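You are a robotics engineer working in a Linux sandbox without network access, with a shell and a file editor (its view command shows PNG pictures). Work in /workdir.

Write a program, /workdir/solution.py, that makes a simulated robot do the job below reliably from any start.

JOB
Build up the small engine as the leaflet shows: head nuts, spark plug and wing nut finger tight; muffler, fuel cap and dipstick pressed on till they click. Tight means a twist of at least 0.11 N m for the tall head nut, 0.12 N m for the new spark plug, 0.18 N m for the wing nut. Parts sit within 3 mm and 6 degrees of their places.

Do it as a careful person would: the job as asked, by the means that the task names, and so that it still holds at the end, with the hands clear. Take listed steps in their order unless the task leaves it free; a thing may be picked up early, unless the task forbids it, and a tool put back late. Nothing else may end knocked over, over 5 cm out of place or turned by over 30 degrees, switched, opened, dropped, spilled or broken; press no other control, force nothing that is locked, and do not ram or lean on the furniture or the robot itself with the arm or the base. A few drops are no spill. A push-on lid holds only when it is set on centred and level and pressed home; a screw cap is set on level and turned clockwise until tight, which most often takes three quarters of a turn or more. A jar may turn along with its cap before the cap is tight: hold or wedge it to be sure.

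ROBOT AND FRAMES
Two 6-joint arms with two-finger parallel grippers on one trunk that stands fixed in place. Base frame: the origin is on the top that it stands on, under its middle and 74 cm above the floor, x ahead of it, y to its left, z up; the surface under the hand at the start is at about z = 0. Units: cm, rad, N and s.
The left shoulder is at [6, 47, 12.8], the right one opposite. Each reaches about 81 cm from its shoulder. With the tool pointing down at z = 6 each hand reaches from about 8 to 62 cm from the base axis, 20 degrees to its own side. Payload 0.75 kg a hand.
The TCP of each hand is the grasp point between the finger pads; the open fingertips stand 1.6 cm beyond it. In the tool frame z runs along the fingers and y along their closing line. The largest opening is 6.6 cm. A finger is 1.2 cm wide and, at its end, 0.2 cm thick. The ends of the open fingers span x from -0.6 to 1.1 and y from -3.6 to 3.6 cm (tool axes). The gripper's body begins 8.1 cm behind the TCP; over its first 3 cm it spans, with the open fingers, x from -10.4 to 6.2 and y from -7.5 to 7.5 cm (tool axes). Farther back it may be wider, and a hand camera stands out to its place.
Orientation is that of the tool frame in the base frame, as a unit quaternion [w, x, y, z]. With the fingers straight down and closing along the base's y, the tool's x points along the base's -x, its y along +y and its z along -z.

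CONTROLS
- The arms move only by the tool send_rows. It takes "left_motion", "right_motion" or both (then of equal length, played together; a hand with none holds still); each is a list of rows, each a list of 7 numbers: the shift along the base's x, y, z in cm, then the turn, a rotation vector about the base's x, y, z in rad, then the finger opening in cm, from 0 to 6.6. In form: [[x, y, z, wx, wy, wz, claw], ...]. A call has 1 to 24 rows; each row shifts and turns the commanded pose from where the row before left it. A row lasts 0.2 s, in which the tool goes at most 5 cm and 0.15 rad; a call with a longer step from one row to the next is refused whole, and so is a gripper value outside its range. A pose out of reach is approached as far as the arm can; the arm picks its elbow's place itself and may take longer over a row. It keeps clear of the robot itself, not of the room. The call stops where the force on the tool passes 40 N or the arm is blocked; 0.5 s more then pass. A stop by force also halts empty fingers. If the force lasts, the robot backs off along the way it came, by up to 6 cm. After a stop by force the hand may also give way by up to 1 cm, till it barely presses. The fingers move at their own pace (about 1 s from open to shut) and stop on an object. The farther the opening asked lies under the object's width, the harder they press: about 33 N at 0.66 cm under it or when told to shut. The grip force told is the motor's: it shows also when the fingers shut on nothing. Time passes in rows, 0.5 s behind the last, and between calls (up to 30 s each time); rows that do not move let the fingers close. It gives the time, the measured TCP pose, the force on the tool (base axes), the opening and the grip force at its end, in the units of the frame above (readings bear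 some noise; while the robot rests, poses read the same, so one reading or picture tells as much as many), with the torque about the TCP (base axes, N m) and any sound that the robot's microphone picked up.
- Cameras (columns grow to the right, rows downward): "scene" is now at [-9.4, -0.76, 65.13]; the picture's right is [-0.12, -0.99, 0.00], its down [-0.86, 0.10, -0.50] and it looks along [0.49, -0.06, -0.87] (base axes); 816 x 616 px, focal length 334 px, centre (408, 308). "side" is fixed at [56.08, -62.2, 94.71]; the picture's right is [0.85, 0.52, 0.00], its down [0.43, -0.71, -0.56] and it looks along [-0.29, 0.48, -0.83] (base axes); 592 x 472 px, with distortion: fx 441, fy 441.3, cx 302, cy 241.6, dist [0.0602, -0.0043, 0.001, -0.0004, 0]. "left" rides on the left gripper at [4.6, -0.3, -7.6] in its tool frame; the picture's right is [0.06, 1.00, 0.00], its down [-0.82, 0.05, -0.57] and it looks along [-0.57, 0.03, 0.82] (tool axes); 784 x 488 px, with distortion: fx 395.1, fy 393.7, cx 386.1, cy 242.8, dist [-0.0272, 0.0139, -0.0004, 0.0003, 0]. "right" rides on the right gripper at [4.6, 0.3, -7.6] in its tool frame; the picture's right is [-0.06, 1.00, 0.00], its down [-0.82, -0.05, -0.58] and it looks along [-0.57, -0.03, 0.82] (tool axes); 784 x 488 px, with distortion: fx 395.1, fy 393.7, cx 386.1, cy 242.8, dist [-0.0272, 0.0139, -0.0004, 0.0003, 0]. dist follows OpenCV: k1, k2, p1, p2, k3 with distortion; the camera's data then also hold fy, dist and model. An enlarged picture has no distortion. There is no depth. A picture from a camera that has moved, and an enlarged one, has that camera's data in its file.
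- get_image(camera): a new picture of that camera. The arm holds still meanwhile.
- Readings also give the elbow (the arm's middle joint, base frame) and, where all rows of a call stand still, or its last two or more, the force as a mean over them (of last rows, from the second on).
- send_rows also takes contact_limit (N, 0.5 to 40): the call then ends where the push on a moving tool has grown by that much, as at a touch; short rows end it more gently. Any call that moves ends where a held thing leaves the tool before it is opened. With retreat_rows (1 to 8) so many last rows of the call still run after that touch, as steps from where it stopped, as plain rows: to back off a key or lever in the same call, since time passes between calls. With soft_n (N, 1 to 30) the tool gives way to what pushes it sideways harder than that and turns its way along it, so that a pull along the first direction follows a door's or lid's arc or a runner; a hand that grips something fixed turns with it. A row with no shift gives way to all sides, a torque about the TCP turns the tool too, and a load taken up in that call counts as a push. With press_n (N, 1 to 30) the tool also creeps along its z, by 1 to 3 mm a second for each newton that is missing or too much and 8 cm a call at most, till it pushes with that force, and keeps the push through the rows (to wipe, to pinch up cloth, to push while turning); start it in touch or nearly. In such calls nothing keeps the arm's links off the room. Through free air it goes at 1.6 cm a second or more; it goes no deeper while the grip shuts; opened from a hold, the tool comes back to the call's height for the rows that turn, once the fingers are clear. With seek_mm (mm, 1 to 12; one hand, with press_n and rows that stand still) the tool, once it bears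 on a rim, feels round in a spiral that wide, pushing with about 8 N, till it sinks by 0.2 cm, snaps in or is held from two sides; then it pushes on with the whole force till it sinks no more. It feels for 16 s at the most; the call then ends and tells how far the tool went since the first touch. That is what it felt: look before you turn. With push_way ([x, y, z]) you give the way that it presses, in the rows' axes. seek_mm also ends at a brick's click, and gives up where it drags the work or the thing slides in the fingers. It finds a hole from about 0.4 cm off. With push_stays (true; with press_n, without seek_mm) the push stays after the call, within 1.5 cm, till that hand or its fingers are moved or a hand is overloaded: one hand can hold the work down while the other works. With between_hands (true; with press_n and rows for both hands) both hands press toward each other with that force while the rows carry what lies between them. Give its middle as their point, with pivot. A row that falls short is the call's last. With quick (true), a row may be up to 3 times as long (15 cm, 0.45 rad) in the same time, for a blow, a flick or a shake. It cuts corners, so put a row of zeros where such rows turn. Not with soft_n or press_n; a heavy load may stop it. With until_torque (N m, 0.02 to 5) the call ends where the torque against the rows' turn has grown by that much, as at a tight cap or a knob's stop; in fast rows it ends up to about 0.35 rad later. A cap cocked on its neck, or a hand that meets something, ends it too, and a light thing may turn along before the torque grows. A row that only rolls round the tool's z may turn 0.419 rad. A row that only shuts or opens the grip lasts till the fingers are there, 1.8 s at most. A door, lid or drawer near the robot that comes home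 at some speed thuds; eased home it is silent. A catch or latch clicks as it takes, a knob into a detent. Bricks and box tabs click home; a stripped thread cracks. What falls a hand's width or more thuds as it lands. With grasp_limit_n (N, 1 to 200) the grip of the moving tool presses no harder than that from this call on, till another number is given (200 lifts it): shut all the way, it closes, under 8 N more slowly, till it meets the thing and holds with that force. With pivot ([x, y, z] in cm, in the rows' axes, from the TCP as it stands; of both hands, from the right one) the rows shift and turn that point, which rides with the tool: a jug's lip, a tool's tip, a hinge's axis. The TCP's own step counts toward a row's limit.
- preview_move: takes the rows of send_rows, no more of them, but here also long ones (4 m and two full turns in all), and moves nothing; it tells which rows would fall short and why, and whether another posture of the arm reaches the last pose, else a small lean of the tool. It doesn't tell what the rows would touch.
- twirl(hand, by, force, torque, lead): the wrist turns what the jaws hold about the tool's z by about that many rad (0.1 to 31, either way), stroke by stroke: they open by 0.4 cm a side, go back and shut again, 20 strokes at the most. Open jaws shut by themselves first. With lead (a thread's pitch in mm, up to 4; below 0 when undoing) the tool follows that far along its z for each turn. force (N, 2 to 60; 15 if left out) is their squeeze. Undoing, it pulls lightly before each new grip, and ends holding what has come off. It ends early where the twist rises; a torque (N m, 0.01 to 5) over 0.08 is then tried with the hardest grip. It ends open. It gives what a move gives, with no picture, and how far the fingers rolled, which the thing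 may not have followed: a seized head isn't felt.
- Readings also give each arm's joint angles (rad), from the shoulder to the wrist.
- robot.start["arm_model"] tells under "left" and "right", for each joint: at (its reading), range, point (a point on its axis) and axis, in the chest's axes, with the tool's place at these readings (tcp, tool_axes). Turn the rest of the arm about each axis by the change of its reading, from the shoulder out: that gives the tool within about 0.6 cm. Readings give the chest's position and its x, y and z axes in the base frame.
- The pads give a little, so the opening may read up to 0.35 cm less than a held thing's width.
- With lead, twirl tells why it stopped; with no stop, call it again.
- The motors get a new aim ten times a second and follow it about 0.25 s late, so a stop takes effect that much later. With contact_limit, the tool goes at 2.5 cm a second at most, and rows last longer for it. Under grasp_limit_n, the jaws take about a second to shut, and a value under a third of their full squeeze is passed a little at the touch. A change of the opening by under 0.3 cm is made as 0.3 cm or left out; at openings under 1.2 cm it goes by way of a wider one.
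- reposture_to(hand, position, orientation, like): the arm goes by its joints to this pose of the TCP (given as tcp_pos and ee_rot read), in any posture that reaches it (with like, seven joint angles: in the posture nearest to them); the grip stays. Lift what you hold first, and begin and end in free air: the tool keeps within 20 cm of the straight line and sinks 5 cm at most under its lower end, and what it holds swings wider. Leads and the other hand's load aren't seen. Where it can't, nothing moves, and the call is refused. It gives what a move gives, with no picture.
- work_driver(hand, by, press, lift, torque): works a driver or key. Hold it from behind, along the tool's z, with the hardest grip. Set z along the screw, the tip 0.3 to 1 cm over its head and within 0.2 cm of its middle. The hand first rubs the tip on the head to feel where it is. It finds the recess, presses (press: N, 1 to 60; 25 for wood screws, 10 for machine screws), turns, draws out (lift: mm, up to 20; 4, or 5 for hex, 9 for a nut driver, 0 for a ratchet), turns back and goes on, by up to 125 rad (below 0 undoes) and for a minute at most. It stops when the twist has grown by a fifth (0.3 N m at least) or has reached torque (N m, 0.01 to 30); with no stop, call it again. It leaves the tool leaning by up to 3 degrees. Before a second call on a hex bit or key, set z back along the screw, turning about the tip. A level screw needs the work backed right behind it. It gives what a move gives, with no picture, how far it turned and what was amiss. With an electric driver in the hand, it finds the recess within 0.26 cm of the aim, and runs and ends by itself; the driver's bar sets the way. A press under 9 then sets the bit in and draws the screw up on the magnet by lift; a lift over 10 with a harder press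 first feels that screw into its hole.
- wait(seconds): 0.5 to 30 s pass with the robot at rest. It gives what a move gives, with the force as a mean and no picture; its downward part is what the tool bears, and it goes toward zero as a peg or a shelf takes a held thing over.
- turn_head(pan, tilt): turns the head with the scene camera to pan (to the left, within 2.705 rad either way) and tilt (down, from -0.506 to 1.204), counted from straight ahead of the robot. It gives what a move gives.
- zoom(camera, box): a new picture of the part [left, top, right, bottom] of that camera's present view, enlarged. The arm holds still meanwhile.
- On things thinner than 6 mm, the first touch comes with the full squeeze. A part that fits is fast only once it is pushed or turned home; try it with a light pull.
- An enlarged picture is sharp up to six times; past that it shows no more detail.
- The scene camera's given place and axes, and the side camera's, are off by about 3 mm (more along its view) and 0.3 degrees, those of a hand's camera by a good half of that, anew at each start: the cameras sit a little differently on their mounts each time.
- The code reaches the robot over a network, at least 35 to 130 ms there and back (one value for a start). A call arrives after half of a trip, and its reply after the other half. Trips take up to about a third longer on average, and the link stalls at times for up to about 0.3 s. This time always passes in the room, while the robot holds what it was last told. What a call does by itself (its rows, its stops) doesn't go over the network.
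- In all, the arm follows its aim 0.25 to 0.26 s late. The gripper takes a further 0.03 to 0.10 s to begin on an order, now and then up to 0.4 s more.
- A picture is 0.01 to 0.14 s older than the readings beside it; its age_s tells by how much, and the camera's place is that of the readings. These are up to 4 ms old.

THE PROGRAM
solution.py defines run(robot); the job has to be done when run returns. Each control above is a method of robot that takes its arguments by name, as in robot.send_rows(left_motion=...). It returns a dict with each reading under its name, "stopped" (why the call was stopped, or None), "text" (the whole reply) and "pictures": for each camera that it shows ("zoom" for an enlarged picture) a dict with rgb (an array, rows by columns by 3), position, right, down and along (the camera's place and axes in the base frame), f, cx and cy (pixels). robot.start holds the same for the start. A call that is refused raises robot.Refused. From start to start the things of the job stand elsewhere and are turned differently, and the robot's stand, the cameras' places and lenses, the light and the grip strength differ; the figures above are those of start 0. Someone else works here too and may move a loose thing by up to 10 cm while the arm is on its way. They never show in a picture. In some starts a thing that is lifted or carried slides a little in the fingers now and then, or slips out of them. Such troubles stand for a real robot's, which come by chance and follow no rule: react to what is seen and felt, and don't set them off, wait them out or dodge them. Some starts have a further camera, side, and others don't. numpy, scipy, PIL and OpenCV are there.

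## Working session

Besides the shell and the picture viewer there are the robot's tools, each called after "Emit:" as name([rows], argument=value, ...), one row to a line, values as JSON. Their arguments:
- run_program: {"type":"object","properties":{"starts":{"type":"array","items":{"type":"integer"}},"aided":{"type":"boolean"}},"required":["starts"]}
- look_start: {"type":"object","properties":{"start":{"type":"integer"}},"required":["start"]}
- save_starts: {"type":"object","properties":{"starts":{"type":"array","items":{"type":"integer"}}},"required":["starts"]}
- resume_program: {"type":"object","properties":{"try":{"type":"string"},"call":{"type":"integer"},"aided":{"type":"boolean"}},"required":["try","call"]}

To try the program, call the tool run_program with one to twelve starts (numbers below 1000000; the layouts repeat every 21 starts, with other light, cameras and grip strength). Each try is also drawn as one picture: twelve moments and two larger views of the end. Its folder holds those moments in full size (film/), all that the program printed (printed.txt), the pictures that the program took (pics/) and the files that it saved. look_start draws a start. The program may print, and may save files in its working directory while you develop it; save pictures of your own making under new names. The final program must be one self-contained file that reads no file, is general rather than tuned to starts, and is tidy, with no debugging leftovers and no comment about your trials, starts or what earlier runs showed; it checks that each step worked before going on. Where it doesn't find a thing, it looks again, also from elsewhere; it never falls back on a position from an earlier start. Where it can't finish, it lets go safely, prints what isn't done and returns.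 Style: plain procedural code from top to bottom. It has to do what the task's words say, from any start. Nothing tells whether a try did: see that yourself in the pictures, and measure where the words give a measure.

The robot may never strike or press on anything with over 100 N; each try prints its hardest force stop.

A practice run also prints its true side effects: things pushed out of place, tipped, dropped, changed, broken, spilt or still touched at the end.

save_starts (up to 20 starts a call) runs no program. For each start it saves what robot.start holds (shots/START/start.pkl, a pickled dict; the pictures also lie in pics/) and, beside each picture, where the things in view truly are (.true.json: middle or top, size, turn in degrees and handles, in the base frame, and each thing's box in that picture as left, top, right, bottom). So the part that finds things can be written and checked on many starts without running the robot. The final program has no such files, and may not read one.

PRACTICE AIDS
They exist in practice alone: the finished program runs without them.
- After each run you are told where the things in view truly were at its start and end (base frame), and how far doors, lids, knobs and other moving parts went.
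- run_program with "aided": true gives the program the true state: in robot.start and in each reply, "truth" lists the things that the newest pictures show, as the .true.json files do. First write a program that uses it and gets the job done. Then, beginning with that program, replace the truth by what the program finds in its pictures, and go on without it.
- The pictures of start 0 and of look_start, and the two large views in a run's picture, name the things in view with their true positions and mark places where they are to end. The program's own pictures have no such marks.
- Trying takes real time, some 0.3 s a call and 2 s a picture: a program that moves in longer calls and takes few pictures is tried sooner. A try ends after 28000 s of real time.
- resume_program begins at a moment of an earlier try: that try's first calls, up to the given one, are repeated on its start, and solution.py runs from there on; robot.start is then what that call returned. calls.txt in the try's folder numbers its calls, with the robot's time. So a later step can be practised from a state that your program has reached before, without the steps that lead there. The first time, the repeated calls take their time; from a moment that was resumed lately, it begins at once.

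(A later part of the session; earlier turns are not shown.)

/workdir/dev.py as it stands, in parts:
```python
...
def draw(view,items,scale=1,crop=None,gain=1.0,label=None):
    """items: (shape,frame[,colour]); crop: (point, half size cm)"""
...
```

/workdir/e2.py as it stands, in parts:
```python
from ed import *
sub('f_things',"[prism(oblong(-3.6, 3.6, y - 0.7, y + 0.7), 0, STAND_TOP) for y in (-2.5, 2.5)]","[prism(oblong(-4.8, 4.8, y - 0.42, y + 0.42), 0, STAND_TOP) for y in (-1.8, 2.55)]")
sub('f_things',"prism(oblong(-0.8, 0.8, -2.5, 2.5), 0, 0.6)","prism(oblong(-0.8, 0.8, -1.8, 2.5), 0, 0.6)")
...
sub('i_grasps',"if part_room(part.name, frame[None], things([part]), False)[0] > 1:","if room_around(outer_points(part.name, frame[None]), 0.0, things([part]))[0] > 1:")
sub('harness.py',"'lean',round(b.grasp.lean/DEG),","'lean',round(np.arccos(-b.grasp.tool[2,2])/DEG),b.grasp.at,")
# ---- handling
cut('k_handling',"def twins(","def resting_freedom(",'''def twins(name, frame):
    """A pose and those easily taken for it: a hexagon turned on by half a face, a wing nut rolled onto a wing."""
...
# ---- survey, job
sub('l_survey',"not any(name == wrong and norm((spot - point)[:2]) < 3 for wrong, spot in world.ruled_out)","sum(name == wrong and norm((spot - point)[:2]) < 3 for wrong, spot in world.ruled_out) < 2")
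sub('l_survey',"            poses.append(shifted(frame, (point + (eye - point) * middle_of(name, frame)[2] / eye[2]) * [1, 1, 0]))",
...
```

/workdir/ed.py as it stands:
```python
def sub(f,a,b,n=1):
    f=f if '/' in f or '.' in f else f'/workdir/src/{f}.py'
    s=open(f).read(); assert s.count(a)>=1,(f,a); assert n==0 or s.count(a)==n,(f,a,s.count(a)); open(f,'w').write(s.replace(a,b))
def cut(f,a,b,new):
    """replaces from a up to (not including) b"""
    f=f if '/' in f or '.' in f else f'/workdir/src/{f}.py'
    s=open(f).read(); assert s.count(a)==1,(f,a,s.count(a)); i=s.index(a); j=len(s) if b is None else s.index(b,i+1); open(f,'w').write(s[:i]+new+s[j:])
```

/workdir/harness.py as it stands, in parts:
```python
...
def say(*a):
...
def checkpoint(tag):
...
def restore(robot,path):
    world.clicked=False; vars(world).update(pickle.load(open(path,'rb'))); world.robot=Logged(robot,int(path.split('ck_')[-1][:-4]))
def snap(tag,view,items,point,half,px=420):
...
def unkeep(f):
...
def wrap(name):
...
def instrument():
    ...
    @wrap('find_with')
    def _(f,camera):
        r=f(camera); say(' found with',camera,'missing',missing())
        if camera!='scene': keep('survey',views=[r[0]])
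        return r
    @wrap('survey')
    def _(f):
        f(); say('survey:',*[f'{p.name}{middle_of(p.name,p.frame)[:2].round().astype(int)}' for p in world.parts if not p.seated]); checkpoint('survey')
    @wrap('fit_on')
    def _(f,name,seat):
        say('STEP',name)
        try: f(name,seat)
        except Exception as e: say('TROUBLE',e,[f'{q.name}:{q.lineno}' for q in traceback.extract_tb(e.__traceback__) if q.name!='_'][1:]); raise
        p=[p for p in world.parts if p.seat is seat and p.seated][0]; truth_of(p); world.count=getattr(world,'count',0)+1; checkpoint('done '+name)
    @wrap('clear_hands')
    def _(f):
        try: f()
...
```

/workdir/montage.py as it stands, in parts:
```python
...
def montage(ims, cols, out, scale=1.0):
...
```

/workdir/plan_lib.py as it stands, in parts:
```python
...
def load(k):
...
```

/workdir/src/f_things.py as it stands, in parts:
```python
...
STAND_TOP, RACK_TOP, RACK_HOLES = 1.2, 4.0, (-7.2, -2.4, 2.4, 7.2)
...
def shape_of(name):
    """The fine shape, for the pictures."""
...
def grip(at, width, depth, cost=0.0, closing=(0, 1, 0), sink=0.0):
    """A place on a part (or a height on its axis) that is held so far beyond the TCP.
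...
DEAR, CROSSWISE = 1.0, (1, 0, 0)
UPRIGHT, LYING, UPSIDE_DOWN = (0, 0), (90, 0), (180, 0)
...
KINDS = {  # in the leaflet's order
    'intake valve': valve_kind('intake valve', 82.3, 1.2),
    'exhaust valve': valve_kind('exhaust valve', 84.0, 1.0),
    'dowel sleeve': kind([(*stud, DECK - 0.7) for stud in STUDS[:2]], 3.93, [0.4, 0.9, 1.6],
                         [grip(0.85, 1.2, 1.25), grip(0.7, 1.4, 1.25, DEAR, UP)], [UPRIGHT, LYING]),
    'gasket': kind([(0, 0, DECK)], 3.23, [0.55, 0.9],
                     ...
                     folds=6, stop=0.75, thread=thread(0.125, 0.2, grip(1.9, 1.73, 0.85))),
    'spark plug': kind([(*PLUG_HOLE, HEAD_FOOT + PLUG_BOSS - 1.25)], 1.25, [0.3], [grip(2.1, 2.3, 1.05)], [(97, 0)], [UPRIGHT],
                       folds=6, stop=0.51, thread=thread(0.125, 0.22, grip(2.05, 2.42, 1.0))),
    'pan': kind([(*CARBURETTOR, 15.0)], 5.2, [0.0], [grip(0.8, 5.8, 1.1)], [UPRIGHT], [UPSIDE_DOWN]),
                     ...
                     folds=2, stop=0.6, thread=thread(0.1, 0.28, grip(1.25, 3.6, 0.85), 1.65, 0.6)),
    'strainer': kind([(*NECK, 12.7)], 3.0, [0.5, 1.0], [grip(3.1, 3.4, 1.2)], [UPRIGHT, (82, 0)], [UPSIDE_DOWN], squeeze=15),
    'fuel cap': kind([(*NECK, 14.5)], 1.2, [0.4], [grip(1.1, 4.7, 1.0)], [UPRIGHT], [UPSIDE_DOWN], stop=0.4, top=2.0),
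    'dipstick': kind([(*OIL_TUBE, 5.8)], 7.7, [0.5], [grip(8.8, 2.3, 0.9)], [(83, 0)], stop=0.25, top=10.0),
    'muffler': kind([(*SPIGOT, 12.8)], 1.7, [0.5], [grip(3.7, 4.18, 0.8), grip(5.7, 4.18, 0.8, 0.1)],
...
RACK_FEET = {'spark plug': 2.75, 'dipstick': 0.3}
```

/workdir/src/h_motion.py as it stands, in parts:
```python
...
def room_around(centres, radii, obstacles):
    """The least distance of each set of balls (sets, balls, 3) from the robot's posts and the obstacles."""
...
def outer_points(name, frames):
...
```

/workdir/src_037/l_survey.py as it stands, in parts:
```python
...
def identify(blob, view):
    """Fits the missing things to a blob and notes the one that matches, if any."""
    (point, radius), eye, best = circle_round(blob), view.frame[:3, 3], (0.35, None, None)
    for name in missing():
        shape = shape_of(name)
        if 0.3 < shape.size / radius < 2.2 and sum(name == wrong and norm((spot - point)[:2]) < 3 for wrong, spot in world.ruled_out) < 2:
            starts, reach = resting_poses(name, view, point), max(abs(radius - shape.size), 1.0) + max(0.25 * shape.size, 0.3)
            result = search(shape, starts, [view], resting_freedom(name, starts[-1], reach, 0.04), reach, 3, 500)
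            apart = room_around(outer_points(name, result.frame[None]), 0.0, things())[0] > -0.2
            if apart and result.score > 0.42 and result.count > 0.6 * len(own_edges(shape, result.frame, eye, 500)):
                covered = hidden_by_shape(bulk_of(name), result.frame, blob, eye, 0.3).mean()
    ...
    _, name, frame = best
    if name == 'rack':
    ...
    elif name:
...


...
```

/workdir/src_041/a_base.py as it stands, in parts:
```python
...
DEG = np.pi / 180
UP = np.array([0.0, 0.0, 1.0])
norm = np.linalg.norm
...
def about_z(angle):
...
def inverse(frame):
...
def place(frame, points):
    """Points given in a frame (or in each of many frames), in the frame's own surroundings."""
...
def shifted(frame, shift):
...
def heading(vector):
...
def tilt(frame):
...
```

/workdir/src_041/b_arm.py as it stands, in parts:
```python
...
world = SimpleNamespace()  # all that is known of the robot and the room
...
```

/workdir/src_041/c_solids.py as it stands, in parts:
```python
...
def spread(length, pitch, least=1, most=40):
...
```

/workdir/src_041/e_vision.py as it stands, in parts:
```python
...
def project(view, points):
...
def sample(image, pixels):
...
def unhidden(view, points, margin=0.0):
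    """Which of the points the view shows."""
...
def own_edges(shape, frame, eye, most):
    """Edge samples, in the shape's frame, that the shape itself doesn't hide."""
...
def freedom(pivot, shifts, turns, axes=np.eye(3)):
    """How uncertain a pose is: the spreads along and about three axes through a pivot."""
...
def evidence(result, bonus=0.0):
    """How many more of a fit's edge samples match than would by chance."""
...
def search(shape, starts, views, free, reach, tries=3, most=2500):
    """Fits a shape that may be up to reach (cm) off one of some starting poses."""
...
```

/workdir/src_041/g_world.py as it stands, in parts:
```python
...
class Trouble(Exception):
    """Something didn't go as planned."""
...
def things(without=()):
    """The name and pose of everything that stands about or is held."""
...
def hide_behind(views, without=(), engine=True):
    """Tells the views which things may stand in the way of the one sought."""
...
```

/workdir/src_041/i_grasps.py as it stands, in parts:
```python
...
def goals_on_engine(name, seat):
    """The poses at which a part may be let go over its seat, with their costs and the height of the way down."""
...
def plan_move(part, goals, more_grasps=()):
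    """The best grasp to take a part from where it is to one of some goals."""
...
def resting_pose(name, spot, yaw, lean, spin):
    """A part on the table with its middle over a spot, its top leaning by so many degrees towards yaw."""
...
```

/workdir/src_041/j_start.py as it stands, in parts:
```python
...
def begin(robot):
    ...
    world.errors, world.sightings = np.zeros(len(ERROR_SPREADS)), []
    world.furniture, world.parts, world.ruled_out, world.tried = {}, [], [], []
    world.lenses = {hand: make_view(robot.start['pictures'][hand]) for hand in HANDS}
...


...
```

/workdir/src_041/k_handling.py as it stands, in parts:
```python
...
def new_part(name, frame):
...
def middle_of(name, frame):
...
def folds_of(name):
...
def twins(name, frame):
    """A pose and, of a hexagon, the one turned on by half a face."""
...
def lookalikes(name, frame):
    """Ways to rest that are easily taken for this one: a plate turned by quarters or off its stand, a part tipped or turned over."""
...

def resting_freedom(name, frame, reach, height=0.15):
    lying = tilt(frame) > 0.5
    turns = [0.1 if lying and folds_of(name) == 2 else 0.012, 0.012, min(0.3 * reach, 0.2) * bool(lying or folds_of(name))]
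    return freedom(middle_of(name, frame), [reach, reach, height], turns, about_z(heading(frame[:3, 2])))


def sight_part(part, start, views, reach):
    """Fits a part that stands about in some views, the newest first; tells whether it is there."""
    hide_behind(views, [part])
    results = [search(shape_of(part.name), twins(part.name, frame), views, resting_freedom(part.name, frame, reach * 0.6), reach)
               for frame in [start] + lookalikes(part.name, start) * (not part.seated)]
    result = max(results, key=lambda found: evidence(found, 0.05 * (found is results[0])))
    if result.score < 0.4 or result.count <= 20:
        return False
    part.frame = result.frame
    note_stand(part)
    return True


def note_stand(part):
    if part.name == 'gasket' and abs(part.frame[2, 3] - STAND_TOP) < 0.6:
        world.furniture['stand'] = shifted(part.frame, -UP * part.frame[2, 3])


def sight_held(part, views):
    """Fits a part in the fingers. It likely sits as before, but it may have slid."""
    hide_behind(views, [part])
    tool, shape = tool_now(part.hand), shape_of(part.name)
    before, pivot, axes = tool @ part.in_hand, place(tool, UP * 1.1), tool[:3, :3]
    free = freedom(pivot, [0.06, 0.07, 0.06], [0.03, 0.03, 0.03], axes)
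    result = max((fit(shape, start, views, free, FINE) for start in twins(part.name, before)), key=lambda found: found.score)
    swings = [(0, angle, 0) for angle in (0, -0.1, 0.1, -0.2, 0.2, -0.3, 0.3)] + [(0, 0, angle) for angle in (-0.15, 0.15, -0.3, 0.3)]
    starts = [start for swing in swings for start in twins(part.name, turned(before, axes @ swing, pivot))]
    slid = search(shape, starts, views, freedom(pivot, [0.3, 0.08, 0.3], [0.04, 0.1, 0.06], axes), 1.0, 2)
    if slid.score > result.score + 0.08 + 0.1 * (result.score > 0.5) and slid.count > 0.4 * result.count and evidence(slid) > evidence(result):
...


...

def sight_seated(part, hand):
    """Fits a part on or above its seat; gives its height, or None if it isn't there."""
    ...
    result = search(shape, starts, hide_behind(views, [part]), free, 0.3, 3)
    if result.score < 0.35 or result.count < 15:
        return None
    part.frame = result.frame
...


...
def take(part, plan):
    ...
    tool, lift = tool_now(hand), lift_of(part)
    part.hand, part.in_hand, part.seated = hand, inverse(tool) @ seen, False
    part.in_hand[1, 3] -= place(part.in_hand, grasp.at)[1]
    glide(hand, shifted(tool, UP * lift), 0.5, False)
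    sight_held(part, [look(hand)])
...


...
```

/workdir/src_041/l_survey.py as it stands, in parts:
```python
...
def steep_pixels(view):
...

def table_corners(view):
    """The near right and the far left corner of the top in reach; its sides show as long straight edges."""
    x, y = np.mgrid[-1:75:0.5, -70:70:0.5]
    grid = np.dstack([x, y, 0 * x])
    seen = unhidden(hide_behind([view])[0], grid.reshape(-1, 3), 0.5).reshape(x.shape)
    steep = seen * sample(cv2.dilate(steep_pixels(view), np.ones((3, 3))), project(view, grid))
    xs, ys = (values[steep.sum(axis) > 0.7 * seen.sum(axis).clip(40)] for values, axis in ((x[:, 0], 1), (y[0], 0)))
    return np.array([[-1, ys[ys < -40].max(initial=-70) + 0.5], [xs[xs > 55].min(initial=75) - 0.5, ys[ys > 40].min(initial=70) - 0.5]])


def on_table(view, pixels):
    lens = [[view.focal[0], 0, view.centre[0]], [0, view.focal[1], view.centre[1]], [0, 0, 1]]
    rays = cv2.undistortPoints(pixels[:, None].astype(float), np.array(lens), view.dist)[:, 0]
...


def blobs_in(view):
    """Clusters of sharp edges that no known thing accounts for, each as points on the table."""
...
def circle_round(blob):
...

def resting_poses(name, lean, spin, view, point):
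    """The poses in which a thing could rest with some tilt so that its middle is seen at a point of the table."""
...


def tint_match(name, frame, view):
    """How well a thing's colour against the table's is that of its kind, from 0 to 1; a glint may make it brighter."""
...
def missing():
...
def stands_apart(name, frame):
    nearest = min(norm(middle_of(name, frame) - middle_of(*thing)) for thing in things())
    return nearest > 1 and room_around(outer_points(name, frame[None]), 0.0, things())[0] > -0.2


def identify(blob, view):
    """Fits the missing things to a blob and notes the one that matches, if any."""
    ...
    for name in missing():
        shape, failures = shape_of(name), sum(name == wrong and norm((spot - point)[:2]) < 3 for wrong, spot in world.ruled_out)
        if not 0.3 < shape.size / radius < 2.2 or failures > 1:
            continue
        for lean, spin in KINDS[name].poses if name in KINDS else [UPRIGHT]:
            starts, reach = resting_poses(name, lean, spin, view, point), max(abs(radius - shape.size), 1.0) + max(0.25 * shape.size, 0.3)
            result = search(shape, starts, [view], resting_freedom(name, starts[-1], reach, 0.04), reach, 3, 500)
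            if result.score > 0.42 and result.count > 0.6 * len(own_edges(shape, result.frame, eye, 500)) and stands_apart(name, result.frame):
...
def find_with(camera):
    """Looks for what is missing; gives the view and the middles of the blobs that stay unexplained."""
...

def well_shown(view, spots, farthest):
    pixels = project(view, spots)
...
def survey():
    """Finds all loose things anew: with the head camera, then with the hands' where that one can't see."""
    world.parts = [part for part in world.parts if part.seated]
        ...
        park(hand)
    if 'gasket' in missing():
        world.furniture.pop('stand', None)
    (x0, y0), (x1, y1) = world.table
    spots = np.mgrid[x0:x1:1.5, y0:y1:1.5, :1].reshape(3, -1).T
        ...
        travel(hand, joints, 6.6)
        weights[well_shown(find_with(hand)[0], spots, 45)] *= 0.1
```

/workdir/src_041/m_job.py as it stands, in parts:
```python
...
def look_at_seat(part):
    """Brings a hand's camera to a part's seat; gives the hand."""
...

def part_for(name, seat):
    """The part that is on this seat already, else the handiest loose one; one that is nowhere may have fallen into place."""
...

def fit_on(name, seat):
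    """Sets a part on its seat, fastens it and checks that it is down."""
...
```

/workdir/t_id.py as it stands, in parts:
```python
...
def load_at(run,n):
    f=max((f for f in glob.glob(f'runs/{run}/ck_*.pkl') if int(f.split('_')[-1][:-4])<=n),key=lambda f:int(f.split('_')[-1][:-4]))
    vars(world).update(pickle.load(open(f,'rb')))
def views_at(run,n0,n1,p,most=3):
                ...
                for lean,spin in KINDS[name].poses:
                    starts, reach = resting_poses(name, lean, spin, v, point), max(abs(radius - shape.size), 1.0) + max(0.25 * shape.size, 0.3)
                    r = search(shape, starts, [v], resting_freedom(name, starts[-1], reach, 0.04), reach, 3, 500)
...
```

```bash
cd /workdir && python3 - <<'E'
from ed import *
# loose freedom
cut('k_handling',"def resting_freedom(","def sight_held(",'''def resting_freedom(name, frame, reach, height=0.15):
    lying = tilt(frame) > 0.5
    turns = [0.1 if lying and folds_of(name) == 2 else 0.012, 0.012, min(0.3 * reach, 0.2) * bool(lying or folds_of(name))]
    return freedom(middle_of(name, frame), [reach, reach, height], turns, about_z(heading(frame[:3, 2])))


def leaning_freedom(name, frame, reach):
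    return freedom(middle_of(name, frame), [reach, reach, 0.3], [0.15, 0.15, 0.2])


def sight_part(part, start, views, reach):
    """Fits a part that stands about in some views, the newest first; tells whether it is there."""
    name, shape = part.name, shape_of(part.name)
    hide_behind(views, [part])
    results = [search(shape, twins(name, frame), views, resting_freedom(name, frame, reach * 0.6), reach)
               for frame in [start] + lookalikes(name, start) * (not part.seated)]
    result = max(results, key=lambda found: evidence(found, 0.05 * (found is results[0])))
    leaning = search(shape, twins(name, result.frame), views, leaning_freedom(name, result.frame, reach * 0.6), reach)
    if evidence(leaning, -0.1) > evidence(result):
        result = leaning
    if result.score < 0.36 or result.count <= 20:
        return False
    part.frame = result.frame
    note_stand(part)
    return True


def note_stand(part):
    """The gasket's stand is taken to be right under it, until the gasket has once been lifted."""
    if part.name == 'gasket' and abs(part.frame[2, 3] - STAND_TOP) < 0.6 and 'gasket' not in world.lifted:
        world.furniture['stand'] = shifted(part.frame, -UP * part.frame[2, 3])


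''')
sub('k_handling',"""    part.hand, part.in_hand, part.seated = hand, inverse(tool) @ seen, False
""","""    part.hand, part.in_hand, part.seated = hand, inverse(tool) @ seen, False
    world.lifted.add(part.name)
""")
sub('j_start',"world.furniture, world.parts, world.ruled_out, world.tried = {}, [], [], []","world.furniture, world.parts, world.ruled_out, world.tried, world.lifted = {}, [], [], [], set()")
cut('l_survey',"def resting_poses(","def tint_match(",'''def resting_poses(name, lean, spin, level, view, point):
    """The poses in which a thing could rest with some tilt and at some level so that its middle hides a point of the table."""
    eye, poses = view.frame[:3, 3], []
    period = 2 * np.pi if lean % 180 else 2 * np.pi / folds_of(name) if folds_of(name) else 0.01
    for yaw in period * spread(period * shape_of(name).size, 0.45, 1, 48):
        frame = shifted(resting_pose(name, np.zeros(2), yaw, lean, spin), UP * level)
        poses.append(shifted(frame, (point + (eye - point) * middle_of(name, frame)[2] / eye[2]) * [1, 1, 0]))
    return [twin for frame in poses for twin in twins(name, frame)] if lean % 180 else poses


''')
sub('l_survey',"""    nearest = min(norm(middle_of(name, frame) - middle_of(*thing)) for thing in things())
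""","""    nearest = min(norm(middle_of(name, frame) - middle_of(*thing)) for thing in things() if thing[0] != 'stand')
""")
sub('l_survey',"""        for lean, spin in KINDS[name].poses if name in KINDS else [UPRIGHT]:
            starts, reach = resting_poses(name, lean, spin, view, point), max(abs(radius - shape.size), 1.0) + max(0.25 * shape.size, 0.3)
""","""        for (lean, spin), level in product(KINDS[name].poses if name in KINDS else [UPRIGHT], {0, STAND_TOP * (name == 'gasket')}):
            starts, reach = resting_poses(name, lean, spin, level, view, point), max(abs(radius - shape.size), 1.0) + max(0.25 * shape.size, 0.3)
""")
sub('l_survey',"""    if 'gasket' in missing():
        world.furniture.pop('stand', None)
""","")
sub('t_id.py','resting_poses(name, lean, spin, v, point)','resting_poses(name, lean, spin, 0, v, point)')
sub('t_id.py',"vars(world).update(pickle.load(open(f,'rb')))","world.lifted=set(); vars(world).update(pickle.load(open(f,'rb')))")
sub('harness.py',"world.clicked=False; vars(world)","world.clicked=False; world.lifted=set(); vars(world)")
E
cat > t_thor.py <<'E'
"""t_thor.py case: the thorough search on the saved views of one survey"""
from t_id import *
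CASES=[('040_start6',1131,1248,'spark plug',(34.1,-13.3,.9)),('040_start4',1089,1224,'spark plug',(50.3,-13.8,.9)),('040_start4',1472,1580,'spark plug',(50.3,-13.8,.9)),
('040_start1',1936,2050,'dipstick',(51,-27,4)),('040_start1',2282,2418,'dipstick',(51,-27,4)),('040_start3',2362,2477,'dipstick',(34,-13,1)),('040_start4',1665,1773,'element',(26,-15,2.4)),
('040_start6',486,598,'gasket',(44,22,1)),('040_start4',2773,2891,'dipstick',(28,-18,1)),('040_start3',1639,1776,'spark plug',(46,-21,5))]
for k in map(int,sys.argv[1:]):
    run,n0,n1,name,p=CASES[k]; load_at(run,n1); world.ruled_out=[]; world.parts=[q for q in world.parts if q.name!=name]; shape=shape_of(name); t=time.time(); C=[]; npts=0
    if name=='gasket': vars(world)['furniture']=pickle.load(open(sorted(glob.glob(f'runs/{run}/ck_*'),key=lambda f:int(f.split('_')[-1][:-4]))[0],'rb'))['furniture']
    for f in sorted(glob.glob(f'runs/{run}/views/*survey*')):
        if n0<=int(f.split('/')[-1][:4])<=n1:
            v=unkeep(f)['views'][0]; eye=v.frame[:3,3]; pts=[]
            for blob in blobs_in(v):
                if len(blob)>15 and norm(blob[0]-eye)<50:
                    for q in [circle_round(blob)[0],*blob]:
                        if all(norm(q-s)>shape.size+1 for s,_ in pts): pts.append((q,0))
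            rack=world.furniture['rack']
            if name in RACK_FEET:
                for y in RACK_HOLES:
                    q=place(rack,(0,y,RACK_TOP+1))
                    if unhidden(v,q[None])[0] and norm(q-eye)<50: pts.append((eye+(q-eye)*eye[2]/(eye-q)[2],RACK_TOP))
            npts+=len(pts)
            for point,level in pts:
                for lean,spin in KINDS[name].poses+([(15,s) for s in (0,90,180,270)] if folds_of(name)==1 else [(l,0) for l in (20,45,68,112,135,160)]*(level==0)):
                    st=resting_poses(name,lean,spin,level,v,point); reach=shape.size*.7+1
                    r=search(shape,st,[v],leaning_freedom(name,st[-1],reach),reach,3,500); share=r.count/len(own_edges(shape,r.frame,eye,500))
                    if r.count>30: C.append((r.score,share,r.count,tint_match(name,r.frame,v),room_around(outer_points(name,r.frame[None]),0.,things())[0],lean,r.frame,v,f[-15:-11]))
    print(run,name,npts,'points',round(time.time()-t),'s'); ims=[]; seen=[]
    for c in sorted(C,key=lambda c:-(c[0]-.2)*c[1]**.5*c[3]):
        m=middle_of(name,c[6])
        if sum(norm(m-s)<3 for s in seen)<2 and len(seen)<5:
            seen.append(m); print(f'   merit {(c[0]-.2)*c[1]**.5*c[3]:.2f} score {c[0]:.2f} share {c[1]:.2f} n {c[2]} tint {c[3]:.2f} room {c[4]:.1f} lean {c[5]}->{tilt(c[6])/DEG:.0f}',m.round(1),'off',norm(m-p).round(1),c[8])
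            ims.append(draw(c[7],[(shape,c[6])],crop=(m,shape.size+1,220)))
    if ims: montage(ims,5,f'v/thor{k}.png')
E
(python3 t_thor.py 0 1 2 6 7 > v/o1.txt 2>&1 & python3 t_thor.py 3 4 5 8 9 > v/o2.txt 2>&1; wait; cat v/o1.txt v/o2.txt)
```

```text
040_start6 spark plug 49 points 171 s
   merit 0.24 score 0.46 share 1.00 n 300 tint 0.94 room 1.3 lean 97->97 [ 34.1 -13.3   0.9] off 0.0 1188
   merit 0.21 score 0.42 share 1.00 n 266 tint 0.96 room 1.3 lean 112->102 [ 33.9 -13.4   1.4] off 0.6 1188
   merit 0.18 score 0.41 share 0.73 n 209 tint 0.99 room 5.0 lean 45->44 [48.3 49.4  3.1] off 64.4 1196
   merit 0.12 score 0.42 share 0.32 n 99 tint 0.99 room -1.2 lean 97->95 [ 49.2 -48.    1. ] off 37.9 1223
   merit 0.09 score 0.45 share 0.28 n 75 tint 0.67 room -0.1 lean 45->34 [31.  15.4  3. ] off 29.0 1174
040_start4 spark plug 39 points 155 s
   merit 0.26 score 0.46 share 1.00 n 301 tint 0.98 room 1.0 lean 97->100 [ 50.7 -14.1   0.9] off 0.5 1182
   merit 0.25 score 0.45 share 1.00 n 301 tint 0.98 room 0.9 lean 97->102 [ 50.8 -14.5   0.8] off 0.8 1182
   merit 0.17 score 0.37 share 1.01 n 252 tint 0.99 room 1.0 lean 20->28 [ 50.2 -10.2   3.6] off 4.5 1129
   merit 0.16 score 0.45 share 0.42 n 132 tint 0.96 room -0.3 lean 135->135 [50.4 -8.8  2.7] off 5.4 1206
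   merit 0.14 score 0.47 share 0.29 n 90 tint 0.93 room -1.5 lean 97->90 [ 46.1 -30.    0.9] off 16.8 1215
040_start4 spark plug 27 points 95 s
   merit 0.25 score 0.45 share 1.00 n 342 tint 0.98 room 1.0 lean 97->96 [ 50.4 -14.    0.7] off 0.3 1536
   merit 0.17 score 0.37 share 1.01 n 138 tint 0.97 room -0.1 lean 45->46 [32.8 33.   3.1] off 50.0 1557
   merit 0.14 score 0.35 share 1.01 n 324 tint 0.93 room 0.7 lean 112->114 [ 50.1 -15.4   1.7] off 1.8 1536
   merit 0.12 score 0.71 share 0.37 n 95 tint 0.40 room -0.1 lean 0->12 [33.8 20.4  3.6] off 38.0 1528
   merit 0.12 score 0.32 share 0.99 n 268 tint 0.94 room -0.5 lean 45->44 [ 51.9 -33.3   3. ] off 19.7 1536
040_start4 element 24 points 50 s
   merit 0.53 score 0.80 share 1.00 n 229 tint 0.88 room 1.6 lean 20->19 [ 26.2 -15.7   2.2] off 0.8 1713
   merit 0.53 score 0.77 share 0.88 n 204 tint 0.99 room 2.0 lean 0->19 [ 26.6 -15.9   2.1] off 1.1 1750
   merit 0.34 score 0.61 share 0.95 n 184 tint 0.84 room -0.7 lean 20->22 [ 44.5 -10.3   2.9] off 19.1 1702
   merit 0.34 score 0.61 share 0.94 n 183 tint 0.84 room -0.8 lean 160->158 [ 44.5 -10.4   2.9] off 19.0 1702
   merit 0.24 score 0.64 share 0.69 n 133 tint 0.66 room -1.8 lean 90->91 [ 48.1 -26.9   2.6] off 25.1 1702
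040_start6 gasket 28 points 53 s
   merit 0.63 score 0.87 share 1.00 n 357 tint 0.95 room 1.5 lean 15->13 [43.7 22.5  1. ] off 0.6 0526
   merit 0.63 score 0.87 share 1.00 n 357 tint 0.95 room 1.5 lean 15->13 [43.7 22.5  1. ] off 0.6 0526
   merit 0.14 score 0.95 share 0.19 n 67 tint 0.44 room -0.3 lean 0->17 [ 42.3 -20.4  -0. ] off 42.5 0568
   merit 0.14 score 0.94 share 0.18 n 66 tint 0.43 room -1.3 lean 15->19 [ 41.9 -21.2   1.2] off 43.3 0568
   merit 0.13 score 0.65 share 0.41 n 148 tint 0.45 room -1.7 lean 15->8 [ 41.6 -31.8   1.2] off 53.9 0587
040_start1 dipstick 40 points 57 s
   merit 0.23 score 0.51 share 0.99 n 160 tint 0.74 room 0.6 lean 135->132 [ 50.4 -29.    3.9] off 2.1 2020
   merit 0.18 score 0.46 share 1.06 n 163 tint 0.68 room 0.4 lean 135->145 [ 50.3 -30.1   4. ] off 3.1 2020
   merit 0.18 score 0.44 share 1.00 n 153 tint 0.74 room 0.3 lean 160->162 [ 50.6 -26.9   4.7] off 0.8 2020
   merit 0.17 score 0.46 share 1.00 n 172 tint 0.63 room 0.5 lean 160->165 [ 50.7 -25.1   5.1] off 2.2 2020
   merit 0.13 score 0.38 share 0.63 n 101 tint 0.87 room -1.4 lean 68->62 [ 49.5 -42.2   2. ] off 15.4 1986
040_start1 dipstick 34 points 54 s
   merit 0.25 score 0.59 share 0.99 n 146 tint 0.63 room 1.0 lean 112->110 [ 51.  -29.1   2.9] off 2.4 2387
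   merit 0.19 score 0.53 share 1.01 n 173 tint 0.56 room 0.6 lean 160->164 [ 50.5 -24.9   5.1] off 2.4 2387
   merit 0.12 score 0.59 share 0.26 n 43 tint 0.59 room -0.1 lean 20->19 [38.6  0.3  4.8] off 30.0 2325
   merit 0.11 score 0.42 share 0.99 n 165 tint 0.53 room 0.7 lean 160->156 [ 50.4 -24.2   5. ] off 3.0 2387
   merit 0.09 score 0.35 share 1.09 n 83 tint 0.58 room -0.2 lean 68->69 [ 50.8 -26.9   2. ] off 2.0 2337
040_start3 dipstick 27 points 36 s
   merit 0.20 score 0.49 share 0.99 n 153 tint 0.71 room -0.1 lean 83->85 [ 35.  -14.5   0.6] off 1.8 2383
   merit 0.20 score 0.49 share 0.99 n 150 tint 0.69 room 0.0 lean 83->83 [ 35.  -14.5   0.7] off 1.8 2456
   merit 0.20 score 0.42 share 1.01 n 161 tint 0.90 room 4.7 lean 45->48 [ 34.8 -15.    3.6] off 3.3 2383
   merit 0.15 score 0.41 share 1.01 n 166 tint 0.69 room 0.8 lean 135->127 [ 35.  -14.    4.1] off 3.4 2456
   merit 0.13 score 0.48 share 0.35 n 55 tint 0.78 room -1.7 lean 135->130 [ 42.4 -22.5   4.2] off 13.1 2383
040_start4 dipstick 25 points 33 s
   merit 0.32 score 0.52 share 1.03 n 156 tint 0.98 room 1.5 lean 83->86 [ 28.2 -20.    0.5] off 2.1 2830
   merit 0.28 score 0.49 share 0.97 n 149 tint 0.98 room 1.5 lean 83->85 [ 28.2 -20.    0.4] off 2.1 2830
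   merit 0.18 score 0.41 share 0.72 n 43 tint 0.98 room 5.0 lean 45->40 [ 33.4 -22.2   3.6] off 7.3 2858
   merit 0.14 score 0.39 share 0.78 n 101 tint 0.84 room -0.1 lean 20->25 [36.5 32.5  4.7] off 51.4 2796
   merit 0.11 score 0.31 share 1.01 n 158 tint 0.97 room 5.0 lean 45->41 [ 28.5 -19.4   3.6] off 3.0 2830
040_start3 spark plug 33 points 108 s
   merit 0.15 score 0.39 share 0.65 n 167 tint 0.96 room 0.1 lean 0->0 [ 45.9 -28.6   7.6] off 8.0 1687
   merit 0.12 score 0.59 share 0.13 n 34 tint 0.88 room -0.6 lean 112->116 [42.6 41.2  1.4] off 62.3 1721
   merit 0.11 score 0.33 share 0.93 n 123 tint 0.90 room -1.0 lean 45->45 [ 51.8 -14.5   3. ] off 8.9 1687
   merit 0.11 score 0.33 share 1.20 n 166 tint 0.78 room -1.4 lean 20->20 [41.2 37.5  3.6] off 58.7 1721
   merit 0.11 score 0.36 share 0.57 n 149 tint 0.91 room -1.0 lean 68->68 [43.4 37.1  1.9] off 58.3 1710
```

```bash
cd /workdir && python3 - <<'E'
import glob,re,collections,numpy as np
T=collections.defaultdict(list);F=[]
for f in sorted(glob.glob('runs/0[34][04679]_start*/log.txt')):
    for l in open(f,errors='ignore'):
        m=re.search(r'part (.*?) (True|False) score ([\d.]+) n (\d+)',l)
        if m: T[m[1]].append(float(m[3])) if m[2]=='True' else F.append((float(m[3]),m[1][:7],f[5:16],l.split('|')[0][1:]))
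for k in T: print(k,np.percentile(T[k],[0,5,50]).round(2),end='; ')
print(); print(sorted(F)[::-1])
E
sed -n 1,60p src/d_robot_shape.py | grep -n "POSTS\|POST_" ; cat t_survey.py | head -40
```

```text
intake valve [0.42 0.47 0.6 ]; exhaust valve [0.59 0.67 0.77]; dowel sleeve [0.48 0.51 0.63]; gasket [0.46 0.66 0.81]; head [0.4  0.62 0.71]; head nut [0.4  0.53 0.75]; spark plug [0.48 0.51 0.62]; pan [0.6  0.64 0.77]; element [0.55 0.65 0.79]; lid [0.48 0.53 0.81]; wing nut [0.47 0.52 0.64]; strainer [0.6  0.67 0.76]; fuel cap [0.47 0.62 0.72]; dipstick [0.43 0.48 0.6 ]; muffler [0.46 0.54 0.63]; 
[(0.4, 'wing nu', '040_start3/', '2094'), (0.4, 'intake ', '040_start7/', '199'), (0.4, 'exhaust', '034_start8/', '155'), (0.39, 'pan', '037_start10', '808'), (0.39, 'intake ', '040_start7/', '206'), (0.39, 'head nu', '037_start11', '439'), (0.39, 'head nu', '036_start8/', '407'), (0.39, 'dowel s', '039_start20', '184'), (0.38, 'straine', '040_start1/', '1786'), (0.38, 'intake ', '040_start7/', '186'), (0.37, 'lid', '039_start23', '1460'), (0.35, 'straine', '040_start1/', '1597'), (0.33, 'head nu', '034_start2/', '558'), (0.32, 'straine', '040_start1/', '1641'), (0.32, 'element', '040_start7/', '950'), (0.31, 'dowel s', '039_start23', '251'), (0.29, 'muffler', '040_start1/', '2453'), (0.26, 'dowel s', '040_start7/', '392'), (0.26, 'dowel s', '039_start18', '200'), (0.22, 'head nu', '037_start11', '421'), (0.18, 'head nu', '037_start11', '685'), (0.12, 'muffler', '040_start7/', '1140'), (0.08, 'fuel ca', '040_start3/', '2282'), (0.03, 'head nu', '037_start14', '550'), (0.03, 'dowel s', '034_start5/', '157'), (0.02, 'head', '040_start1/', '994')]
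57:POSTS = [((0, 0), 2.6, 70), ((0, 0), 5.5, 5)] + \
59:POST_CORNERS = [np.array([(*corner, z) for corner in polygon(1.083 * half + 0.3, 8, at, np.pi / 8) for z in (0, top)])
60:                for at, half, top in POSTS]
from offline import *
import dev
dev.clears_base=lambda *a: True
for k in map(int,sys.argv[1:]):
    f=Fake(k); t=time.time(); find_leaflet(); view,un=find_with('scene'); t1=time.time()-t
    T=[(NAMES[q['name']],np.array(q['centre'])) for q in f.truth.values()]; TL=[q['tilt'] for q in f.truth.values()]; wrong=[]
    offs=[]; extra=[]
    for p in world.parts:
        m=middle_of(p.name,p.frame); d=min([(norm(m-c),i) for i,(n,c) in enumerate(T) if n==p.name],default=(9,0))
        if d[0]<1.6:
            offs.append(m-T[d[1]][1])
            if abs(tilt(p.frame)/DEG-TL[d[1]])>25: wrong.append((p.name,round(tilt(p.frame)/DEG),TL[d[1]]))
        else: extra.append((p.name,m[:2].round()))
    (x0, y0), (x1, y1) = world.table
    spots = np.mgrid[x0:x1:1.5, y0:y1:1.5, :1].reshape(3, -1).T
    spots = spots[room_around(spots[:, None] + UP * 0.3, 0.0, things()) > 0.7]
    weights = np.where(well_shown(view, spots, 130), 0.02, 1.0)
    for spot in un: weights[norm(spots - spot, axis=1) < 2] = 4
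    t=time.time(); h,j=best_lookout(spots,weights)
    print(k,f'{t1:.0f}s {f.n} pics',len(world.parts),'missing',missing(),'wrong',wrong,'extra',*[e[0] for e in extra])
```

```bash
cd /workdir && python3 - <<'E'
from ed import *
sub('k_handling',"result.score < 0.36 or result.count <= 20","result.score < 0.4 or result.count <= 20")
cut('l_survey',"def table_corners(","def on_table(",'''def table_corners(view):
    """The near right and the far left corner of the top in reach; its sides show as long straight edges."""
    x, y = np.mgrid[-8:75:0.5, -70:70:0.5]
    grid = np.dstack([x, y, 0 * x])
    seen = unhidden(hide_behind([view])[0], grid.reshape(-1, 3), 0.5).reshape(x.shape)
    steep = seen * sample(cv2.dilate(steep_pixels(view), np.ones((3, 3))), project(view, grid))
    xs, ys = (values[steep.sum(axis) > 0.7 * seen.sum(axis).clip(40)] for values, axis in ((x[:, 0], 1), (y[0], 0)))
    return np.array([[xs[xs < 0].max(initial=-8) + 0.5, ys[ys < -40].max(initial=-70) + 0.5],
                     [xs[xs > 55].min(initial=75) - 0.5, ys[ys > 40].min(initial=70) - 0.5]])


''')
sub('l_survey',"""def identify(blob, view):""","""def ruled_out(name, point):
    return sum(name == wrong and norm((spot - point)[:2]) < 3 for wrong, spot in world.ruled_out) > 1


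def identify(blob, view):""")
sub('l_survey',"""        shape, failures = shape_of(name), sum(name == wrong and norm((spot - point)[:2]) < 3 for wrong, spot in world.ruled_out)
        if not 0.3 < shape.size / radius < 2.2 or failures > 1:
""","""        shape = shape_of(name)
        if not 0.3 < shape.size / radius < 2.2 or ruled_out(name, point):
""")
sub('l_survey',"""def well_shown(""",'''def suspect_points(name, view):
    """Points of the table behind whatever a view shows unexplained and behind the rack, each with the level of its support."""
    eye, spacing, points = view.frame[:3, 3], shape_of(name).size + 1, []
    for blob in blobs_in(view):
        for point in [circle_round(blob)[0], *blob] * (len(blob) > 15):
            points += [(point, 0)] * all(norm(point - taken) > spacing for taken, _ in points)
    if name in RACK_FEET and 'rack' in world.furniture:
        tops = place(world.furniture['rack'], [(0, hole, RACK_TOP + 1) for hole in RACK_HOLES])
        points += [(eye + (top - eye) * eye[2] / (eye - top)[2], RACK_TOP) for top in tops[unhidden(view, tops)]]
    return [(point, level) for point, level in points if norm(point - eye) < 55]


def find_fallen(name, views):
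    """Looks harder for a part, which may lean on something, be half hidden or have fallen on the rack."""
    shape, best = shape_of(name), (0.13, None)
    leaning = [(15, spin) for spin in range(0, 360, 90)] if folds_of(name) == 1 else [(lean, 0) for lean in (20, 45, 68, 112, 135, 160)]
    for view in views:
        for point, level in suspect_points(name, view):
            for lean, spin in KINDS[name].poses + leaning * (level == 0):
                starts, reach = resting_poses(name, lean, spin, level, view, point), 0.7 * shape.size + 1
                result = search(shape, starts, [view], leaning_freedom(name, starts[-1], reach), reach, 3, 500)
                if result.count > 30 and stands_apart(name, result.frame) and not ruled_out(name, middle_of(name, result.frame)):
                    shown = result.count / len(own_edges(shape, result.frame, view.frame[:3, 3], 500))
                    merit = (result.score - 0.2 - 0.04 * ((lean, spin) in leaning)) * min(shown, 1) ** 0.5 * tint_match(name, result.frame, view)
                    best = max(best, (merit, result.frame), key=lambda option: option[0])
    if best[1] is not None:
        world.parts.append(new_part(name, best[1]))


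def well_shown(''')
sub('l_survey','''with the head camera, then with the hands' where that one can't see."""''','''with the head camera, then with the hands' where that one can't see; gives their views."""''')
sub('l_survey',"""    weights = np.where(well_shown(view, spots, 130), 0.02, 1.0)
""","""    weights, views = np.where(well_shown(view, spots, 130), 0.02, np.where(spots[:, 0] > 0, 1.0, 0.2)), []
""")
sub('l_survey',"""        weights[well_shown(find_with(hand)[0], spots, 45)] *= 0.1
""","""        views.append(find_with(hand)[0])
        weights[well_shown(views[-1], spots, 45)] *= 0.1
    return views
""")
cut('m_job',"def part_for(","def fit_on(",'''def find_on_seat(name, seat):
    """Looks whether a part has fallen into its place; the bare seat's edges make for a poorer fit, or for one too low."""
    part = new_part(name, world.engine @ seat)
    part.seat, part.seated = seat, True
    height = sight_seated(part, look_at_seat(part), 0.45)
    if height is not None and height > -0.12:
        world.parts.append(part)


def parts_for(name, seat):
    return [part for part in world.parts if part.name == name and (part.seat is seat or not part.seated)]


def part_for(name, seat):
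    """The part that is on this seat already, else the handiest loose one."""
    views = [] if parts_for(name, seat) else survey()
    if not parts_for(name, seat):
        find_on_seat(name, seat)
    if not parts_for(name, seat):
        find_fallen(name, views)
    parts = parts_for(name, seat)
    if not parts:
        world.ruled_out = []
        raise Trouble(f'the {name} is not to be found')
    for part in parts:
        part.seat = seat
    return min(parts, key=lambda part: -1 if part.seated or len(parts) == 1 else plan_move(part, goals_on_engine(name, seat)).cost)


''')
sub('k_handling',"def sight_seated(part, hand):","def sight_seated(part, hand, least_score=0.35):")
sub('k_handling',"if result.score < 0.35 or result.count < 15:\n        return None","if result.score < least_score or result.count < 15:\n        return None")
# dear grips
sub('f_things',"[0.3], [grip(2.1, 2.3, 1.05)], [(97, 0)], [UPRIGHT],\n                       folds=6,","[0.3],\n                       [grip(2.1, 2.3, 1.05), grip(4.0, 1.22, 1.2, DEAR)], [(97, 0)], [UPRIGHT], folds=6,\n                      ")
sub('f_things',"[grip(3.1, 3.4, 1.2)], [UPRIGHT, (82, 0)], [UPSIDE_DOWN], squeeze=15)","[grip(3.1, 3.4, 1.2), grip(0.8, 2.66, 1.1, DEAR)],\n                     [UPRIGHT, (82, 0)], [UPSIDE_DOWN], squeeze=15)")
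sub('f_things',"[grip(8.8, 2.3, 0.9)], [(83, 0)], stop=0.25, top=10.0)","[grip(8.8, 2.3, 0.9), grip(7.2, 1.16, 1.2, DEAR), grip(4.0, 0.38, 1.3, DEAR + 0.5)],\n                     [(83, 0)], stop=0.25, top=10.0)")
sub('harness.py',"""        f(); say('survey:',""","""        r=f(); say('survey:',""")
sub('harness.py',"checkpoint('survey')","checkpoint('survey'); return r")
sub('harness.py',"""    @wrap('fit_on')""","""    @wrap('find_fallen')
    def _(f,name,views):
        n=len(world.parts); t=time.process_time(); f(name,views); p=world.parts[-1]
        say(' find_fallen',name,round(time.process_time()-t),'s',*((middle_of(name,p.frame).round(1),round(tilt(p.frame)/DEG)) if len(world.parts)>n else ()))
    @wrap('fit_on')""")
E
grep -n "spark plug'" -A3 src/f_things.py | sed -n 5,10p; cat plan_lib.py; cat t_flipplan.py; python3 t_survey.py 0 3 5
```

```text
--
167:    'spark plug': kind([(*PLUG_HOLE, HEAD_FOOT + PLUG_BOSS - 1.25)], 1.25, [0.3],
168-                       [grip(2.1, 2.3, 1.05), grip(4.0, 1.22, 1.2, DEAR)], [(97, 0)], [UPRIGHT], folds=6,
169-                       stop=0.51, thread=thread(0.125, 0.22, grip(2.05, 2.42, 1.0))),
170-    'pan': kind([(*CARBURETTOR, 15.0)], 5.2, [0.0], [grip(0.8, 5.8, 1.1)], [UPRIGHT], [UPSIDE_DOWN]),
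--
from dev import *
RUNS={int(d.split('start')[1]):d for d in sorted(glob.glob('/workdir/runs/02[89]_start*')+glob.glob('/workdir/runs/03[01]_start*'))}
import dev
def cb(hand,joints,op):
    tool=forward(hand,joints); b=place(tool,hand_balls(3.0)[:,:3]); r=norm(b[...,:2]-SHOULDER[hand][:2],axis=-1)-hand_balls(3.0)[:,3]
    return norm(place(tool,[(0,3.2,-4),(0,-3.2,-4)])-SHOULDER[hand]*[1,1,0],axis=-1).min()>15.5
dev.clears_base=cb
def load(k):
    f=sorted(glob.glob(RUNS[k]+'/ck_*.pkl'),key=lambda f:int(f.split('_')[-1][:-4]))[0]
    vars(world).update(pickle.load(open(f,'rb')))
    if 'wing nut' in missing():
        n,F=[t for t in truth_parts(k) if t[0]=='wing nut'][0]
        d=[middle_of(p.name,p.frame)-middle_of(a,G) for p in world.parts for a,G in truth_parts(k) if a==p.name and norm(middle_of(p.name,p.frame)-middle_of(a,G))<2 and norm(middle_of(a,G)-middle_of(n,F))<25]
        world.parts.append(new_part(n,shifted(F,np.median(d,0)*[1,1,0])))
STEPS=[(name,seat) for name,kind in KINDS.items() for seat in kind.seats]
def seat_it(part,seat): part.seat,part.seated,part.frame=seat,True,world.engine@seat
def why(part,more=()):
    obs=things([part])
    for hand in HANDS:
        bests=[]; n=0
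        for g in [*grasps_of(part.name),*more]:
            P=pick_options(part,hand,g,pick_frames(part)@g.tool); ok=np.isfinite(P.costs); n+=ok.sum()
            if ok.any():
                r=arm_room(hand,P.joints[ok].reshape(-1,6),open_width(g),obs).reshape(ok.sum(),-1); i=r.min(1).argmax()
                bests.append((r[i].min(),g,P.joints[ok][i,r[i].argmin()],r[i].argmin(),P.costs[ok][i],P.joints[ok][i]))
        for r,g,q,st,c,Q in sorted(bests,key=lambda b:-b[0])[:3]:
            e,w,T=arm_links(hand,q); B=hand_balls(open_width(g)); rows=[]
            for o in [None]+obs:
                rr=room_around(place(T,B[:,:3])[:,None],B[:,3:],[o] if o else []); i=rr.argmin()
                if o is None: base=rr[i]
                fr=room_around((w+(e-w)*np.linspace(0,.6,6)[:,None])[None],3.5,[o] if o else [])[0]
                if rr[i]<.3 and (o is None or rr[i]<base): rows.append((o[0] if o else 'post',round(rr[i],2),B[i,:3].round(1).tolist()))
                if fr<.3: rows.append((o[0] if o else 'post','forearm',round(fr,2)))
            print('     ',hand,n,'reachable; room',round(r,2),'cost',round(c,2),'stage',st,'tilt',round(180-tilt(T)/DEG),'grip',g.at,'base',cb(hand,Q,3),q,*rows)
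def upto(k,name):
    load(k)
    for n,seat in STEPS:
        ps=[p for p in world.parts if p.name==n and not p.seated]
        if n==name: ps[0].seat=seat; return ps[0]
        seat_it(ps[0],seat)
from plan_lib import *
for k in map(int,sys.argv[1:]):
  for name in ('pan','lid','fuel cap','element'):
    part=upto(k,name); m=middle_of(name,part.frame); part.frame=resting_pose(name,m[:2],1.0,90 if name=='element' else 180,0); t=time.time()
    goals=goals_on_engine(name,part.seat); plan=plan_move(part,goals); table=goals_on_table(part,goals); first=plan_move(part,table,odd_grasps(part))
    print(k,name,m[:2].round(),f'direct {plan.cost:.1f} via {first.cost:.1f} ({time.time()-t:.0f}s)',*((first.hand,'pick tilt',round(180-tilt(first.pick)/DEG),'put',round(180-tilt(first.put)/DEG),'at',table.frames[first.goal][:3,3].round(1),backward(first.hand,first.pick).round(1),backward(first.hand,first.put).round(1)) if first.cost<1e9 else ()),flush=True)Traceback (most recent call last):
  File "/workdir/t_survey.py", line 5, in <module>
    f=Fake(k); t=time.time(); find_leaflet(); view,un=find_with('scene'); t1=time.time()-t
                                                      ~~~~~~~~~^^^^^^^^^
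  File "/workdir/src/l_survey.py", line 143, in find_with
    found = identify(blob, view)
  File "/workdir/src/l_survey.py", line 125, in identify
    note_stand(world.parts[-1])
    ~~~~~~~~~~^^^^^^^^^^^^^^^^^
  File "/workdir/src/k_handling.py", line 82, in note_stand
    if part.name == 'gasket' and abs(part.frame[2, 3] - STAND_TOP) < 0.6 and 'gasket' not in world.lifted:
                                                                                             ^^^^^^^^^^^^
AttributeError: 'types.SimpleNamespace' object has no attribute 'lifted'
```

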